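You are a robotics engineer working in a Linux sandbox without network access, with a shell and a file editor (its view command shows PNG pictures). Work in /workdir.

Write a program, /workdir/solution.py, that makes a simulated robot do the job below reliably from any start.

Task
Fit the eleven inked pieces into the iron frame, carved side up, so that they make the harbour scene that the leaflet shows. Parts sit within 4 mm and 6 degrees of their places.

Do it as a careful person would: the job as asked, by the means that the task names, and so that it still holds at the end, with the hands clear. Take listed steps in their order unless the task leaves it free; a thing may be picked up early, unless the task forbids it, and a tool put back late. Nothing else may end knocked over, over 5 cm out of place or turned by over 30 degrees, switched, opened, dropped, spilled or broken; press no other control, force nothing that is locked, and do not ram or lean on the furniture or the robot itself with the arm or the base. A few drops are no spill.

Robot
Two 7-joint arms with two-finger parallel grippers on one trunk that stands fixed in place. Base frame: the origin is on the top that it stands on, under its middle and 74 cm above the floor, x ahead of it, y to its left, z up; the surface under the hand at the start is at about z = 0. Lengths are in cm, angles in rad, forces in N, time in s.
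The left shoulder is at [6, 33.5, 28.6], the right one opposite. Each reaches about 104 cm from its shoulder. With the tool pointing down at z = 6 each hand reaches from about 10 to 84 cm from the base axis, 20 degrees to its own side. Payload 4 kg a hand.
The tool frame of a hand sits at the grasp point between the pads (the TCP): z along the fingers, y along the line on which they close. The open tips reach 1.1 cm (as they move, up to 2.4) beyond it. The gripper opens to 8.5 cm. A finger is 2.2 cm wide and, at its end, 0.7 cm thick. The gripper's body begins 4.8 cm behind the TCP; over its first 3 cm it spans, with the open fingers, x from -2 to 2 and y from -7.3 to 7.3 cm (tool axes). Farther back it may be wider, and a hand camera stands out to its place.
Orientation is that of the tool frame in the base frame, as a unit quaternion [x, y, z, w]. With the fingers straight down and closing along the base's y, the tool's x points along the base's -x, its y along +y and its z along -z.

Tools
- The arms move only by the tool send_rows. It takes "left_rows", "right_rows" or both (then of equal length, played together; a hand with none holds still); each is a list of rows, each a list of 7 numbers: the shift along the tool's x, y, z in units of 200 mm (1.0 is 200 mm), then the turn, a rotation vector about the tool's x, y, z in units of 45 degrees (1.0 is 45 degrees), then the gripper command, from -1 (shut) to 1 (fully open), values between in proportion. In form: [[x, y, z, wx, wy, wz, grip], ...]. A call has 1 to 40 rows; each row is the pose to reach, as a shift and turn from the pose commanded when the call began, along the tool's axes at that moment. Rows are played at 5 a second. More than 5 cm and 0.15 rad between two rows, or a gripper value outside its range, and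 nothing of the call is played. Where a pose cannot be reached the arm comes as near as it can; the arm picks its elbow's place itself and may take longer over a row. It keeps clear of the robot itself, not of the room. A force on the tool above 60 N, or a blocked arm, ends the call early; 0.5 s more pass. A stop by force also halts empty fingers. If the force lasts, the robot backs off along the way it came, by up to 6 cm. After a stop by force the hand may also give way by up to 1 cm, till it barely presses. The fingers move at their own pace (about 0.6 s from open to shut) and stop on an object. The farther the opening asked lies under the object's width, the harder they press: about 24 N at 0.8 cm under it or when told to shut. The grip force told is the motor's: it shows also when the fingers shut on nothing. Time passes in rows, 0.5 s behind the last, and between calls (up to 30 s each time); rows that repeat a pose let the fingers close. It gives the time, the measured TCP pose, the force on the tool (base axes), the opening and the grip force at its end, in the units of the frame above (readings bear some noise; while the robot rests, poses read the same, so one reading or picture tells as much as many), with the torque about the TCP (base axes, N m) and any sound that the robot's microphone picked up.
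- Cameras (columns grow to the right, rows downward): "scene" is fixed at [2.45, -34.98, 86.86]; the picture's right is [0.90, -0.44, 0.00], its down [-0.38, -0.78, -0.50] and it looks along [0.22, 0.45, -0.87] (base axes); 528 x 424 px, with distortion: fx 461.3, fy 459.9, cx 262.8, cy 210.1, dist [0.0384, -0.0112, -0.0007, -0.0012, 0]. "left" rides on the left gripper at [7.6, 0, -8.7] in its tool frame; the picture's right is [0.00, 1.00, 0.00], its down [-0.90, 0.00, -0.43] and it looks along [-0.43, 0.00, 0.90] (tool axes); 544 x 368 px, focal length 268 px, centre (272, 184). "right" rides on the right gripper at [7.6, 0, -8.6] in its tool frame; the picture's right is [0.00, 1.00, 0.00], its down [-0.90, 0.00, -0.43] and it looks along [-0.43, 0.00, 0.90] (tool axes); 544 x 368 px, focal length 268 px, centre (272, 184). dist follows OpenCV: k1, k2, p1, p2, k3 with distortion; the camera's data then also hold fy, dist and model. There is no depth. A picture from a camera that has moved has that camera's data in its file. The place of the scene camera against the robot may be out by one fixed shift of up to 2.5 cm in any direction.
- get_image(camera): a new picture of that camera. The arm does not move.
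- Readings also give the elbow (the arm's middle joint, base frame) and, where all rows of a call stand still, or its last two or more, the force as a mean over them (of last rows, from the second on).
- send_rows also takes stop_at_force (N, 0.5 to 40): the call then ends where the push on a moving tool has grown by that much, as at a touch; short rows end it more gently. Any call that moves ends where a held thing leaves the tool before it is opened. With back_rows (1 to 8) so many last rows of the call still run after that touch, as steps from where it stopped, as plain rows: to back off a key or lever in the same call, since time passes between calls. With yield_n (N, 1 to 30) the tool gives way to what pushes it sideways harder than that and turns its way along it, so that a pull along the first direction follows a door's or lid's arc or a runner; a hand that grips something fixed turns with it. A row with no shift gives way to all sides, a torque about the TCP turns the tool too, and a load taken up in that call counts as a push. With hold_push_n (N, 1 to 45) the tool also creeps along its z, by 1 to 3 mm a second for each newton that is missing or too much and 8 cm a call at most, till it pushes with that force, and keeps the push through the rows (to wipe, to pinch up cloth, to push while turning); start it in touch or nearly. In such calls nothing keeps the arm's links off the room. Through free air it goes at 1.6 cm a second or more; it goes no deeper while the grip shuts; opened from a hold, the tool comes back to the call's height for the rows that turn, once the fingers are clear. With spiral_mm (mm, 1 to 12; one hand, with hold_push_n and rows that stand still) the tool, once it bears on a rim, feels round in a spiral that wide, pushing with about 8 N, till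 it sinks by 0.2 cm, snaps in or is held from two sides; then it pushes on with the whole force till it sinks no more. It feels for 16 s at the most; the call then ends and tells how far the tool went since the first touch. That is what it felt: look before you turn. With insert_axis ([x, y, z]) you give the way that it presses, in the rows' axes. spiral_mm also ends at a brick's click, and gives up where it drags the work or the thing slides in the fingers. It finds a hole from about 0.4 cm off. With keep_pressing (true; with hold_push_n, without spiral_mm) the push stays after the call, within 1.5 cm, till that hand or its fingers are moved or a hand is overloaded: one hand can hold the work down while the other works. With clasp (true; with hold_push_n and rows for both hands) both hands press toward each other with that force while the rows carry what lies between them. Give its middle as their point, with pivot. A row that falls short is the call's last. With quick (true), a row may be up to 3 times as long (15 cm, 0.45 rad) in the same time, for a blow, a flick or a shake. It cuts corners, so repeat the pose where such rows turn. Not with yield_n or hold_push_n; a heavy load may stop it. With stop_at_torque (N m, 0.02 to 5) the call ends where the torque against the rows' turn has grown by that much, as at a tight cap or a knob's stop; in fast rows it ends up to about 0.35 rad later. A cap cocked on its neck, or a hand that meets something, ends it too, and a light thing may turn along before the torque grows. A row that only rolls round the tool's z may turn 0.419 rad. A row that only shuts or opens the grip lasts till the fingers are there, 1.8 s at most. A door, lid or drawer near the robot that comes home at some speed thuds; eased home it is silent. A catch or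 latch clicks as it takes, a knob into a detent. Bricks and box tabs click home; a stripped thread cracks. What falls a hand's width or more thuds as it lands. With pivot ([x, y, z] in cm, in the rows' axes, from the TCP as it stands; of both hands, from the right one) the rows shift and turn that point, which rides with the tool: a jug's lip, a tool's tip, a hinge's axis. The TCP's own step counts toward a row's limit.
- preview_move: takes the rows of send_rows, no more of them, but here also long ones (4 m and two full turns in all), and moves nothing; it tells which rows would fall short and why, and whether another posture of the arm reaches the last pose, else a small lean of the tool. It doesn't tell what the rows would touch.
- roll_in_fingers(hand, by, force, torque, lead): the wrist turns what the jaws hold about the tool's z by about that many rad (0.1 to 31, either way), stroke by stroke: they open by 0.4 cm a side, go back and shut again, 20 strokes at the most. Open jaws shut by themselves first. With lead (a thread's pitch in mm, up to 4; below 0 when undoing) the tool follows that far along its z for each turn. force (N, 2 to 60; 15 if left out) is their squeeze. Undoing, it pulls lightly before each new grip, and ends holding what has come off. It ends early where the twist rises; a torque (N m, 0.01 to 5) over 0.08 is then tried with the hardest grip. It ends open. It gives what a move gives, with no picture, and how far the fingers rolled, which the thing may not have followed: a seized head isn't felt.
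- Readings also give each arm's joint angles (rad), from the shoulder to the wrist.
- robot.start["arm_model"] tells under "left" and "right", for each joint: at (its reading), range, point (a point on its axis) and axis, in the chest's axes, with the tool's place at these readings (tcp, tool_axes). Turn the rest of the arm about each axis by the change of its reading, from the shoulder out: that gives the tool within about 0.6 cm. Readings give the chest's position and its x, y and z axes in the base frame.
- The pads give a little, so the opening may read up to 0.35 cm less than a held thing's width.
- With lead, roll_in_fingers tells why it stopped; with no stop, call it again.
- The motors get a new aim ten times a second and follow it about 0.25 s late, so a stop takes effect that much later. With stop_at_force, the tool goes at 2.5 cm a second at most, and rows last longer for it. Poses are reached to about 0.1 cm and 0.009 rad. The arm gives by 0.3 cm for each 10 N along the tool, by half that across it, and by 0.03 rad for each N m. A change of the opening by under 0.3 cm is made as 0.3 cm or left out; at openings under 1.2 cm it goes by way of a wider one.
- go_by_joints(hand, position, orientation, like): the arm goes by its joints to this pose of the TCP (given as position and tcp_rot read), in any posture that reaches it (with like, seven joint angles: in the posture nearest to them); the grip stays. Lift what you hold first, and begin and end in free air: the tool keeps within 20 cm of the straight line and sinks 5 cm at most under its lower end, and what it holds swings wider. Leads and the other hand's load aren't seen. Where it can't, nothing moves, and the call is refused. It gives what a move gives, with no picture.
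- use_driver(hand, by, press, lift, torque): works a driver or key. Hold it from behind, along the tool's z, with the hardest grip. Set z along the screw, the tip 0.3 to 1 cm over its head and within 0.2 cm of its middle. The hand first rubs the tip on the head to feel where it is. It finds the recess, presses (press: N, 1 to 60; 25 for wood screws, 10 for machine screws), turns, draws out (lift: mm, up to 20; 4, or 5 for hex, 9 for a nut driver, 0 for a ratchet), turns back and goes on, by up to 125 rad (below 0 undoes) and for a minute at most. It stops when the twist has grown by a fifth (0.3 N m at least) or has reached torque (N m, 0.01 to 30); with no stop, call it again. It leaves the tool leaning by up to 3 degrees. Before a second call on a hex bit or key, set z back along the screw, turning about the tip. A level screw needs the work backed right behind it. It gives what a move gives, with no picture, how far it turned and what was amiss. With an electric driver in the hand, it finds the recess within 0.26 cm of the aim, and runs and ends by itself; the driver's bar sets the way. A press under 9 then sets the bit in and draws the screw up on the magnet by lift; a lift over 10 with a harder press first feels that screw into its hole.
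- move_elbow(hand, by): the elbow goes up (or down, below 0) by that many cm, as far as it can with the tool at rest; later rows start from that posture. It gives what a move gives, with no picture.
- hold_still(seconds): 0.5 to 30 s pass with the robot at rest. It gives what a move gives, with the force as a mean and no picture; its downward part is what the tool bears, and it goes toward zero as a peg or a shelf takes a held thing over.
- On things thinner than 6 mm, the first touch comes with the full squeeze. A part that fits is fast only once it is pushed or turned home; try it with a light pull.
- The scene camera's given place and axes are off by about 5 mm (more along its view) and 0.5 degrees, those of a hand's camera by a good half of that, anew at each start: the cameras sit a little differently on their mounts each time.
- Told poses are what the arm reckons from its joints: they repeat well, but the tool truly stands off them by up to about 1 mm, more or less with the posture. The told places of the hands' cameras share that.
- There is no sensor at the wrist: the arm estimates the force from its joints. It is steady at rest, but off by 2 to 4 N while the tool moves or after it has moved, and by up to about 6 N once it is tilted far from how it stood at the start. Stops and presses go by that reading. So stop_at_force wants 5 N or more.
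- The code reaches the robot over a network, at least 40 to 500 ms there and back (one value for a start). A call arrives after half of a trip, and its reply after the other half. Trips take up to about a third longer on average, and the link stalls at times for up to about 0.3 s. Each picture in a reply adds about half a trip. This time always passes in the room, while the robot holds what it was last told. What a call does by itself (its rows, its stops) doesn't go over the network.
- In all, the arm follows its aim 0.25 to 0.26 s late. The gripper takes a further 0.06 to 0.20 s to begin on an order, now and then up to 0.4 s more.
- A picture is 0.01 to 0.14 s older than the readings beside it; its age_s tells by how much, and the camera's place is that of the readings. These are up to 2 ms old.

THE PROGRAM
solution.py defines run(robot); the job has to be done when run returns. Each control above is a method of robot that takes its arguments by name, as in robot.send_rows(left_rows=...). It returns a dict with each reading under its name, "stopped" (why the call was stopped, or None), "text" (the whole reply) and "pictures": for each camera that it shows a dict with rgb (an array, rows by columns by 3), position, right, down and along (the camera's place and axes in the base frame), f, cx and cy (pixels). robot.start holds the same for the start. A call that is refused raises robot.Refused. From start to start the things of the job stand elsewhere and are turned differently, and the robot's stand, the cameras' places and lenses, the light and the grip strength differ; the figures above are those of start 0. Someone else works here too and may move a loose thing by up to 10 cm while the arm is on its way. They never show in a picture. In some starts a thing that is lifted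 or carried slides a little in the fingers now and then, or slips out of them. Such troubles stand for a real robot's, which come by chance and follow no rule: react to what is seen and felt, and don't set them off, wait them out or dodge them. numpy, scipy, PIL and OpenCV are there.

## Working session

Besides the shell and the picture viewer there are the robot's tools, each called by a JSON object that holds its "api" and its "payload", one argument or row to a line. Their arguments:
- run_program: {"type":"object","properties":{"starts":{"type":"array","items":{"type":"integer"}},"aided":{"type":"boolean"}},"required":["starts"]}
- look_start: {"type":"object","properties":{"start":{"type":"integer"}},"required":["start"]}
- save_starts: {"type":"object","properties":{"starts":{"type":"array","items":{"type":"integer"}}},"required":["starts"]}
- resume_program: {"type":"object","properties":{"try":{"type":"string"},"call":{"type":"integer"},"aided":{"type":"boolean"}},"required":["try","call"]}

Start 0 reads:
t: 0.0
left_position: [42.05, 18.64, 32.43]
left_tcp_rot: [0.001, 1.0, 0.0, 0.0]
left_contact_force: [0.0, 0.0, 0.0]
left_moment: [0.0, 0.0, 0.0]
left_finger_gap: 8.53
left_grip_force: 0.0
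left_joint angles: [-0.051, 0.234, -0.541, 1.573, 0.122, 1.368, 2.639]
left_elbow: [15.42, 34.12, 69.6]
right_position: [42.92, -16.49, 28.92]
right_tcp_rot: [0.0, 1.0, 0.0, 0.0]
right_contact_force: [0.0, 0.0, 0.0]
right_moment: [0.0, 0.0, 0.0]
right_finger_gap: 8.53
right_grip_force: 0.1
right_joint angles: [-0.159, 0.349, -0.792, 1.606, 0.257, 1.293, 2.466]
right_elbow: [19.7, -35.88, 68.3]
chest position: [0.0, -0.0, 28.57]
chest axes: [[1.0, 0.0, 0.0], [0.0, 1.0, 0.0], [0.0, 0.0, 1.0]]
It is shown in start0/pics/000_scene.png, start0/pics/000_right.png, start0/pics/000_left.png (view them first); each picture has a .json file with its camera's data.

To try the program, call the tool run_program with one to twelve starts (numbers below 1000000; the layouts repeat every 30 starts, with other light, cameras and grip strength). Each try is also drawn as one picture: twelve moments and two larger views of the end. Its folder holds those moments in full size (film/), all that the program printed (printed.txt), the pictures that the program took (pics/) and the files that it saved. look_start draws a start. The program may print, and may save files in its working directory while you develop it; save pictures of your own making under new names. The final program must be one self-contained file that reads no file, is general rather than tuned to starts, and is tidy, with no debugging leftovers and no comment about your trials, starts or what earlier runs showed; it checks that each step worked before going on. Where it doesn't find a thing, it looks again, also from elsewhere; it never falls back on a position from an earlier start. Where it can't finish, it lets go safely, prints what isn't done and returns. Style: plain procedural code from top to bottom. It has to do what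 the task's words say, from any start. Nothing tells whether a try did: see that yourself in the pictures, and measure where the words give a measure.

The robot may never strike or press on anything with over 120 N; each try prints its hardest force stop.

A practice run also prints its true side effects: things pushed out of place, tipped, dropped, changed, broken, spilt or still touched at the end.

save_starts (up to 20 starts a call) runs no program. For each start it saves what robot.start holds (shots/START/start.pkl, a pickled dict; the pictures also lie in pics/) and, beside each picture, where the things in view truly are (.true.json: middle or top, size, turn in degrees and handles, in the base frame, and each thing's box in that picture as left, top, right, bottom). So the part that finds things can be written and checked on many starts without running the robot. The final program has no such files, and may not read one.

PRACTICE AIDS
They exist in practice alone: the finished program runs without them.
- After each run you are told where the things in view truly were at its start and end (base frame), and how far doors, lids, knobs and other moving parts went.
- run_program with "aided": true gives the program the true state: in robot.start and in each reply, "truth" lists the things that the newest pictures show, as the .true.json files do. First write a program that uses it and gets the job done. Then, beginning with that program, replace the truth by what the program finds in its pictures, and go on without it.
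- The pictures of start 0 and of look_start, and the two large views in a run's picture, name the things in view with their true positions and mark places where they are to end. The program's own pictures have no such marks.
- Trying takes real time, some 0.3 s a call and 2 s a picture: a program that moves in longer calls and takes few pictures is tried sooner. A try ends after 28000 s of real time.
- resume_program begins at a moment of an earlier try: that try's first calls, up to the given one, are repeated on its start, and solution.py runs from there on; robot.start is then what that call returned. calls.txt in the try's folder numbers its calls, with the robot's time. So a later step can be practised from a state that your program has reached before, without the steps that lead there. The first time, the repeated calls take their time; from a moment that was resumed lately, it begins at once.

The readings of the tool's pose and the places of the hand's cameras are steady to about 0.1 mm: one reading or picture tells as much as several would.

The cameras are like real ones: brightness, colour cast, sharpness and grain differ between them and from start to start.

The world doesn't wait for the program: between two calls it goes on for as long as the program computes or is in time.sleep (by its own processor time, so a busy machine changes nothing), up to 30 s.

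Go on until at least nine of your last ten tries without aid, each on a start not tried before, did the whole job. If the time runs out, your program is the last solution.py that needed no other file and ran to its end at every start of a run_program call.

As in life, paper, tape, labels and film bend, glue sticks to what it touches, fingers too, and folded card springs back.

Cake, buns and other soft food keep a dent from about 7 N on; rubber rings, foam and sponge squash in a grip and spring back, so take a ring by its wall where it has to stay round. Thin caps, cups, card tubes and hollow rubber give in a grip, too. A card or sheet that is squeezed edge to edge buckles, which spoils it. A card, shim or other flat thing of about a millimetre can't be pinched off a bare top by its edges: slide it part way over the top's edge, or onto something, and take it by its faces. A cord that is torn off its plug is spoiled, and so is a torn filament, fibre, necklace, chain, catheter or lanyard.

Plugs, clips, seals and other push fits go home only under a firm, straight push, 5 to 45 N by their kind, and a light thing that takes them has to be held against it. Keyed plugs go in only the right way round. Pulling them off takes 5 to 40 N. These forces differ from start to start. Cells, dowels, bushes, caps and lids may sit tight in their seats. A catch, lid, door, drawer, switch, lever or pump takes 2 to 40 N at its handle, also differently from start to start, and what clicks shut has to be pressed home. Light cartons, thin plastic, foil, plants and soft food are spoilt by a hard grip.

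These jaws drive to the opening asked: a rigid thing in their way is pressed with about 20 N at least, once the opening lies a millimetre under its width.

```bash
cd /workdir; ls -laR . | head -50; cat start0/pics/*.json; nproc; free -g; python3 -c "import cv2, numpy, scipy; print(cv2.__version__, numpy.__version__, scipy.__version__)"
```

```text
.:
total 16
drwxr-xr-x  4 agent agent 4096 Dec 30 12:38 .
drwxr-xr-x 22 root  root  4096 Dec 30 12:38 ..
drwxr-xr-x  2 agent agent 4096 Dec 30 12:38 pics
drwxr-xr-x  3 agent agent 4096 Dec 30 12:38 start0

./pics:
total 8
drwxr-xr-x 2 agent agent 4096 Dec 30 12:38 .
drwxr-xr-x 4 agent agent 4096 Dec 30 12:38 ..

./start0:
total 12
drwxr-xr-x 3 agent agent 4096 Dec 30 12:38 .
drwxr-xr-x 4 agent agent 4096 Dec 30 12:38 ..
drwxr-xr-x 2 agent agent 4096 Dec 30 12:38 pics

./start0/pics:
total 924
drwxr-xr-x 2 agent agent   4096 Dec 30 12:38 .
drwxr-xr-x 3 agent agent   4096 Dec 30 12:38 ..
-rw-r--r-- 1 agent agent    193 Jan  1  1970 000_left.json
-rw-r--r-- 1 agent agent 292018 Jan  1  1970 000_left.png
-rw-r--r-- 1 agent agent    189 Jan  1  1970 000_right.json
-rw-r--r-- 1 agent agent 239454 Jan  1  1970 000_right.png
-rw-r--r-- 1 agent agent    275 Jan  1  1970 000_scene.json
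-rw-r--r-- 1 agent agent 385068 Jan  1  1970 000_scene.png
{"position": [34.42, 18.7, 41.01], "right": [0.0008, 1.0, -0.0007], "down": [0.9017, -0.0004, 0.4325], "along": [0.4325, -0.0011, -0.9017], "f": 268.2, "cx": 272.0, "cy": 184.0, "age_s": 0.088}{"position": [35.33, -16.47, 37.56], "right": [0.0006, 1.0, 0.0], "down": [0.9014, -0.0005, 0.433], "along": [0.433, -0.0003, -0.9014], "f": 268.2, "cx": 272.0, "cy": 184.0, "age_s": 0.108}{"position": [2.45, -34.98, 86.86], "right": [0.8992, -0.4376, 0.0], "down": [-0.3793, -0.7794, -0.4987], "along": [0.2182, 0.4484, -0.8668], "f": 461.3, "cx": 262.8, "cy": 210.1, "fy": 459.9, "dist": [0.0384, -0.0112, -0.0007, -0.0012, 0], "model": "radial", "age_s": 0.089}2
               total        used        free      shared  buff/cache   available
Mem:               3           0           3           0           0           3
Swap:              0           0           0
4.12.0 2.3.5 1.16.1
```

View /workdir/start0/pics/000_scene.png

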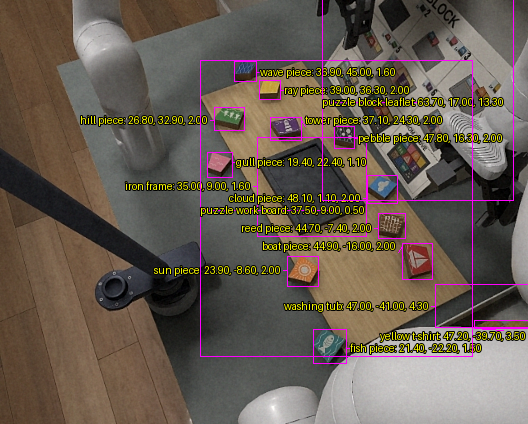

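View /workdir/start0/pics/000_right.png

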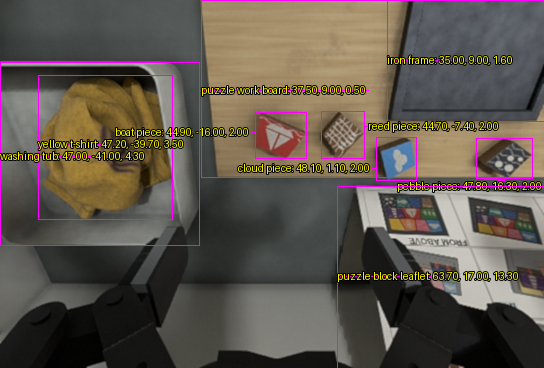

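View /workdir/start0/pics/000_left.png

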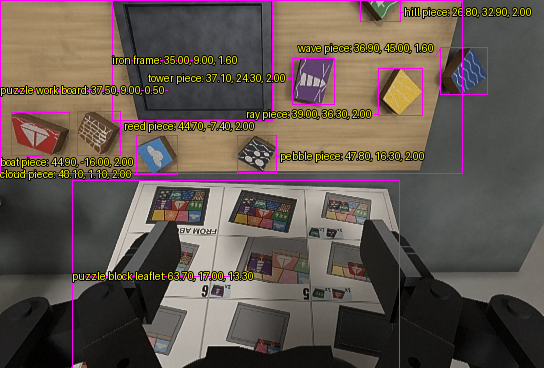

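{"api": "save_starts", "payload": {
  "starts": [0,1,2,3,4,5,6,7,8,9,10,11,12,13,14,15,16,17,18,19]
}}

```text
shots/0: start.pkl, pics/000_scene.true.json, pics/000_right.true.json, pics/000_left.true.json
shots/1: start.pkl, pics/000_scene.true.json, pics/000_right.true.json, pics/000_left.true.json
shots/2: start.pkl, pics/000_scene.true.json, pics/000_right.true.json, pics/000_left.true.json
shots/3: start.pkl, pics/000_scene.true.json, pics/000_right.true.json, pics/000_left.true.json
shots/4: start.pkl, pics/000_scene.true.json, pics/000_right.true.json, pics/000_left.true.json
shots/5: start.pkl, pics/000_scene.true.json, pics/000_right.true.json, pics/000_left.true.json
shots/6: start.pkl, pics/000_scene.true.json, pics/000_right.true.json, pics/000_left.true.json
shots/7: start.pkl, pics/000_scene.true.json, pics/000_right.true.json, pics/000_left.true.json
shots/8: start.pkl, pics/000_scene.true.json, pics/000_right.true.json, pics/000_left.true.json
shots/9: start.pkl, pics/000_scene.true.json, pics/000_right.true.json, pics/000_left.true.json
shots/10: start.pkl, pics/000_scene.true.json, pics/000_right.true.json, pics/000_left.true.json
shots/11: start.pkl, pics/000_scene.true.json, pics/000_right.true.json, pics/000_left.true.json
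shots/12: start.pkl, pics/000_scene.true.json, pics/000_right.true.json, pics/000_left.true.json
shots/13: start.pkl, pics/000_scene.true.json, pics/000_right.true.json, pics/000_left.true.json
shots/14: start.pkl, pics/000_scene.true.json, pics/000_right.true.json, pics/000_left.true.json
shots/15: start.pkl, pics/000_scene.true.json, pics/000_right.true.json, pics/000_left.true.json
shots/16: start.pkl, pics/000_scene.true.json, pics/000_right.true.json, pics/000_left.true.json
shots/17: start.pkl, pics/000_scene.true.json, pics/000_right.true.json, pics/000_left.true.json
shots/18: start.pkl, pics/000_scene.true.json, pics/000_right.true.json, pics/000_left.true.json
shots/19: start.pkl, pics/000_scene.true.json, pics/000_right.true.json, pics/000_left.true.json
```

{"api": "look_start", "payload": {
  "start": 1
}}

```text
t: 0.0
left_position: [46.88, 27.54, 27.04]
left_tcp_rot: [0.0, 1.0, 0.002, 0.0]
left_contact_force: [0.0, 0.0, 0.0]
left_moment: [0.0, 0.0, 0.0]
left_finger_gap: 8.53
left_grip_force: 0.1
left_joint angles: [-0.571, 0.478, -1.054, 1.618, 0.431, 1.3, 2.588]
left_elbow: [21.39, 43.9, 66.2]
right_position: [45.63, -5.89, 22.45]
right_tcp_rot: [0.0, 1.0, 0.0, 0.0]
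right_contact_force: [0.0, 0.0, 0.0]
right_moment: [0.0, 0.0, 0.0]
right_finger_gap: 8.53
right_grip_force: 0.0
right_joint angles: [0.37, 0.504, -0.354, 1.499, 0.183, 1.171, 2.386]
right_elbow: [25.01, -26.31, 65.52]
chest position: [-0.01, 0.01, 28.59]
chest axes: [[1.0, 0.0, 0.0], [0.0, 1.0, 0.0], [0.0, 0.0, 1.0]]
pictures: runs/002_start1/pics/000_scene.png, runs/002_start1/pics/000_right.png, runs/002_start1/pics/000_left.png
```

```bash
cd /workdir; ls -R shots/0 runs; cat shots/0/pics/000_scene.true.json; echo; python3 -c "
import pickle
d=pickle.load(open('shots/0/start.pkl','rb'))
for k,v in d.items():
    if k=='pictures':
        for c,p in v.items(): print(c,{a:(b if a!='rgb' else b.shape) for a,b in p.items()})
    else: print(k,repr(v))
"
```

```text
runs:
002_start1

runs/002_start1:
pics

runs/002_start1/pics:
000_left.json
000_left.png
000_right.json
000_right.png
000_scene.json
000_scene.png

shots/0:
pics
start.pkl

shots/0/pics:
000_left.json
000_left.png
000_left.true.json
000_right.json
000_right.png
000_right.true.json
000_scene.json
000_scene.png
000_scene.true.json
{"time_s": 0.0, "things": [{"name": "iron frame", "centre": [35.0, 9.0, 1.6], "size": [19.7, 15.5, 1.3], "yaw": -90.0, "tilt": 0, "foot_top_z": [0.9, 2.2], "box": [257, 137, 366, 236]}, {"name": "reed piece", "centre": [44.7, -7.4, 2.0], "size": [4.6, 4.1, 2.1], "yaw": -38.0, "tilt": 0, "foot_top_z": [0.9, 3.0], "box": [378, 213, 405, 238]}, {"name": "wave piece", "centre": [36.9, 45.0, 1.6], "size": [5.1, 4.1, 2.1], "yaw": -136.0, "tilt": 13, "foot_top_z": [0.0, 3.3], "box": [234, 61, 256, 81]}, {"name": "fish piece", "centre": [21.4, -22.2, 1.5], "size": [5.1, 4.1, 2.1], "yaw": -156.0, "tilt": 15, "foot_top_z": [-0.3, 3.3], "box": [313, 329, 346, 363]}, {"name": "pebble piece", "centre":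 [47.8, 16.3, 2.0], "size": [4.5, 4.1, 2.1], "yaw": 60.0, "tilt": 0, "foot_top_z": [0.9, 3.0], "box": [334, 126, 354, 148]}, {"name": "hill piece", "centre": [26.8, 32.9, 2.0], "size": [5.9, 4.1, 2.1], "yaw": 138.0, "tilt": 0, "foot_top_z": [0.9, 3.0], "box": [214, 107, 244, 130]}, {"name": "boat piece", "centre": [44.9, -16.0, 2.0], "size": [6.7, 4.1, 2.1], "yaw": -113.0, "tilt": 0, "foot_top_z": [0.9, 3.0], "box": [402, 243, 432, 279]}, {"name": "tower piece", "centre": [37.1, 24.3, 2.0], "size": [5.9, 4.1, 2.1], "yaw": -12.0, "tilt": 0, "foot_top_z": [0.9, 3.0], "box": [270, 117, 301, 140]}, {"name": "cloud piece", "centre": [48.1, 1.1, 2.0], "size": [4.6, 4.1, 2.1], "yaw": 22.0, "tilt": 0, "foot_top_z": [0.9, 3.0], "box": [367, 175, 397, 203]}, {"name": "gull piece", "centre": [19.4, 22.4, 1.1], "size": [4.6, 4.1, 2.1], "yaw": -49.0, "tilt": 0, "foot_top_z": [0.0, 2.1], "box": [207, 152, 232, 177]}, {"name": "sun piece", "centre": [23.9, -8.6, 2.0], "size": [5.2, 4.1, 2.1], "yaw": -146.0, "tilt": 0, "foot_top_z": [0.9, 3.0], "box": [287, 256, 318, 286]}, {"name": "ray piece", "centre": [39.0, 36.3, 2.0], "size": [4.6, 4.1, 2.1], "yaw": 50.0, "tilt": 0, "foot_top_z": [0.9, 3.0], "box": [259, 80, 280, 99]}, {"name": "puzzle block leaflet", "centre": [63.7, 17.0, 13.3], "size": [42.0, 19.3, 26.5], "yaw": -93.0, "tilt": 0, "foot_top_z": [0.0, 26.5], "box": [322, -8, 513, 200]}, {"name": "puzzle work board", "centre": [37.5, 9.0, 0.5], "size": [68.0, 28.0, 0.9], "yaw": -90.0, "tilt": 0, "foot_top_z": [0.0, 0.9], "box": [200, 60, 472, 356]}, {"name": "yellow t-shirt", "centre": [47.2, -39.7, 3.5], "corners": [[37.1, -34.8, 0.8], [52.3, -51.6, 1.4], [57.2, -44.3, 0.6], [40.2, -30.1, 1.1]], "top_z": 11.3, "own_corners": [[39.5, -40.4, 0.5], [46.7, -39.5, 0.6], [52.3, -49.8,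 0.5], [41.8, -32.2, 0.5]], "lies_open": 0.21, "neck": [55.8, -42.1, 0.9], "box": [474, 320, 533, 328]}, {"name": "washing tub", "centre": [47.0, -41.0, 4.3], "size": [25.0, 23.0, 8.5], "yaw": -90.0, "tilt": 0, "foot_top_z": [0.0, 8.5], "box": [435, 284, 533, 327]}]}
stopped None
text 't: 0.0\nleft_position: [42.05, 18.64, 32.43]\nleft_tcp_rot: [0.001, 1.0, 0.0, 0.0]\nleft_contact_force: [0.0, 0.0, 0.0]\nleft_moment: [0.0, 0.0, 0.0]\nleft_finger_gap: 8.53\nleft_grip_force: 0.0\nleft_joint angles: [-0.051, 0.234, -0.541, 1.573, 0.122, 1.368, 2.639]\nleft_elbow: [15.42, 34.12, 69.6]\nright_position: [42.92, -16.49, 28.92]\nright_tcp_rot: [0.0, 1.0, 0.0, 0.0]\nright_contact_force: [0.0, 0.0, 0.0]\nright_moment: [0.0, 0.0, 0.0]\nright_finger_gap: 8.53\nright_grip_force: 0.1\nright_joint angles: [-0.159, 0.349, -0.792, 1.606, 0.257, 1.293, 2.466]\nright_elbow: [19.7, -35.88, 68.3]\nchest position: [0.0, -0.0, 28.57]\nchest axes: [[1.0, 0.0, 0.0], [0.0, 1.0, 0.0], [0.0, 0.0, 1.0]]'
t 0.0
left_position [42.05, 18.64, 32.43]
left_tcp_rot [0.001, 1.0, 0.0, 0.0]
left_contact_force [0.0, 0.0, 0.0]
left_moment [0.0, 0.0, 0.0]
left_finger_gap 8.53
left_grip_force 0.0
left_joint angles [-0.051, 0.234, -0.541, 1.573, 0.122, 1.368, 2.639]
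left_elbow [15.42, 34.12, 69.6]
right_position [42.92, -16.49, 28.92]
right_tcp_rot [0.0, 1.0, 0.0, 0.0]
right_contact_force [0.0, 0.0, 0.0]
right_moment [0.0, 0.0, 0.0]
right_finger_gap 8.53
right_grip_force 0.1
right_joint angles [-0.159, 0.349, -0.792, 1.606, 0.257, 1.293, 2.466]
right_elbow [19.7, -35.88, 68.3]
chest position [0.0, -0.0, 28.57]
chest axes [[1.0, 0.0, 0.0], [0.0, 1.0, 0.0], [0.0, 0.0, 1.0]]
scene {'position': array([  2.45, -34.98,  86.86]), 'right': array([ 0.8992, -0.4376,  0.    ]), 'down': array([-0.3793, -0.7794, -0.4987]), 'along': array([ 0.2182,  0.4484, -0.8668]), 'f': 461.3, 'cx': 262.8, 'cy': 210.1, 'fy': 459.9, 'dist': array([ 0.0384, -0.0112, -0.0007, -0.0012,  0.    ]), 'model': 'radial', 'age_s': 0.089, 'rgb': (424, 528, 3)}
right {'position': array([ 35.33, -16.47,  37.56]), 'right': array([6.e-04, 1.e+00, 0.e+00]), 'down': array([ 9.014e-01, -5.000e-04,  4.330e-01]), 'along': array([ 4.330e-01, -3.000e-04, -9.014e-01]), 'f': 268.2, 'cx': 272.0, 'cy': 184.0, 'age_s': 0.108, 'rgb': (368, 544, 3)}
left {'position': array([34.42, 18.7 , 41.01]), 'right': array([ 8.e-04,  1.e+00, -7.e-04]), 'down': array([ 9.017e-01, -4.000e-04,  4.325e-01]), 'along': array([ 0.4325, -0.0011, -0.9017]), 'f': 268.2, 'cx': 272.0, 'cy': 184.0, 'age_s': 0.088, 'rgb': (368, 544, 3)}
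arm_model {'left': {'at': [-0.05009, 0.2337, -0.54175, 1.57307, 0.122, 1.36869, 2.63841], 'range': [[-3.05433, 3.05433], [-2.19911, 2.19911], [-3.05433, 3.05433], [0.03491, 2.53073], [-3.05433, 3.05433], [-2.04204, 2.04204], [-3.05433, 3.05433]], 'point': [[6.0, 33.0, -12.83], [5.97, 33.54, 0.0], [10.81, 34.42, 20.47], [15.38, 34.1, 41.01], [32.97, 23.68, 36.91], [42.05, 18.65, 34.78], [42.04, 18.63, 18.04]], 'axis': [[0.0, 0.0, -1.0], [-0.0501, 0.9987, 0.0], [0.2313, 0.0116, 0.9728], [0.458, 0.8809, -0.1194], [0.8578, -0.4732, -0.2006], [0.483, 0.8756, -0.0001], [0.0001, -0.0002, -1.0]], 'slides': [False, False, False, False, False, False, False], 'tcp': [42.04, 18.63, 3.83], 'tool_axes': [[-1.0, 0.0009, -0.0001], [0.0009, 1.0, -0.0002], [0.0001, -0.0002, -1.0]]}, 'right': {'at': [-0.15865, 0.34907, -0.7929, 1.60588, 0.25621, 1.29399, 2.4665], 'range': [[-3.05433, 3.05433], [-2.19911, 2.19911], [-3.05433, 3.05433], [0.03491, 2.53073], [-3.05433, 3.05433], [-2.04204, 2.04204], [-3.05433, 3.05433]], 'point': [[6.0, -33.0, -12.83], [5.92, -33.53, 0.0], [12.92, -35.3, 19.77], [19.67, -35.92, 39.7], [34.98, -22.89, 34.17], [42.93, -16.51, 31.28], [42.93, -16.49, 14.53]], 'axis': [[0.0, 0.0, 1.0], [0.1579, 0.9875, 0.0], [-0.3376, 0.054, -0.9397], [-0.5503, 0.7987, 0.2436], [-0.7514, -0.6009, 0.2728], [-0.6246, 0.7809, -0.0001], [-0.0005, -0.0002, 1.0]], 'slides': [False, False, False, False, False, False, False], 'tcp': [42.93, -16.49, 0.33], 'tool_axes': [[-1.0, 0.0004, -0.0005], [0.0004, 1.0, 0.0003], [0.0005, 0.0002, -1.0]]}}
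```

View /workdir/runs/002_start1/pics/000_scene.png

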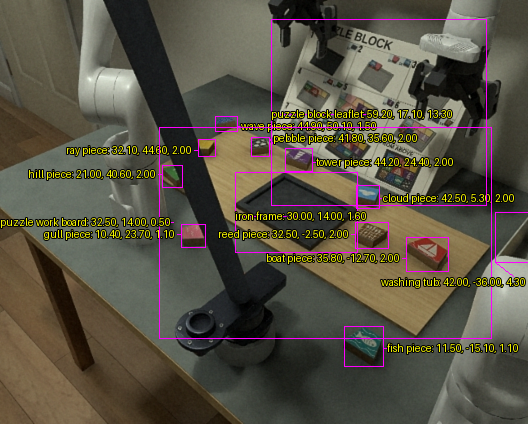

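{"api": "save_starts", "payload": {
  "starts": [20,21,22,23,24,25,26,27,28,29,30,31]
}}

```text
shots/20: start.pkl, pics/000_scene.true.json, pics/000_right.true.json, pics/000_left.true.json
shots/21: start.pkl, pics/000_scene.true.json, pics/000_right.true.json, pics/000_left.true.json
shots/22: start.pkl, pics/000_scene.true.json, pics/000_right.true.json, pics/000_left.true.json
shots/23: start.pkl, pics/000_scene.true.json, pics/000_right.true.json, pics/000_left.true.json
shots/24: start.pkl, pics/000_scene.true.json, pics/000_right.true.json, pics/000_left.true.json
shots/25: start.pkl, pics/000_scene.true.json, pics/000_right.true.json, pics/000_left.true.json
shots/26: start.pkl, pics/000_scene.true.json, pics/000_right.true.json, pics/000_left.true.json
shots/27: start.pkl, pics/000_scene.true.json, pics/000_right.true.json, pics/000_left.true.json
shots/28: start.pkl, pics/000_scene.true.json, pics/000_right.true.json, pics/000_left.true.json
shots/29: start.pkl, pics/000_scene.true.json, pics/000_right.true.json, pics/000_left.true.json
shots/30: start.pkl, pics/000_scene.true.json, pics/000_right.true.json, pics/000_left.true.json
shots/31: start.pkl, pics/000_scene.true.json, pics/000_right.true.json, pics/000_left.true.json
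```

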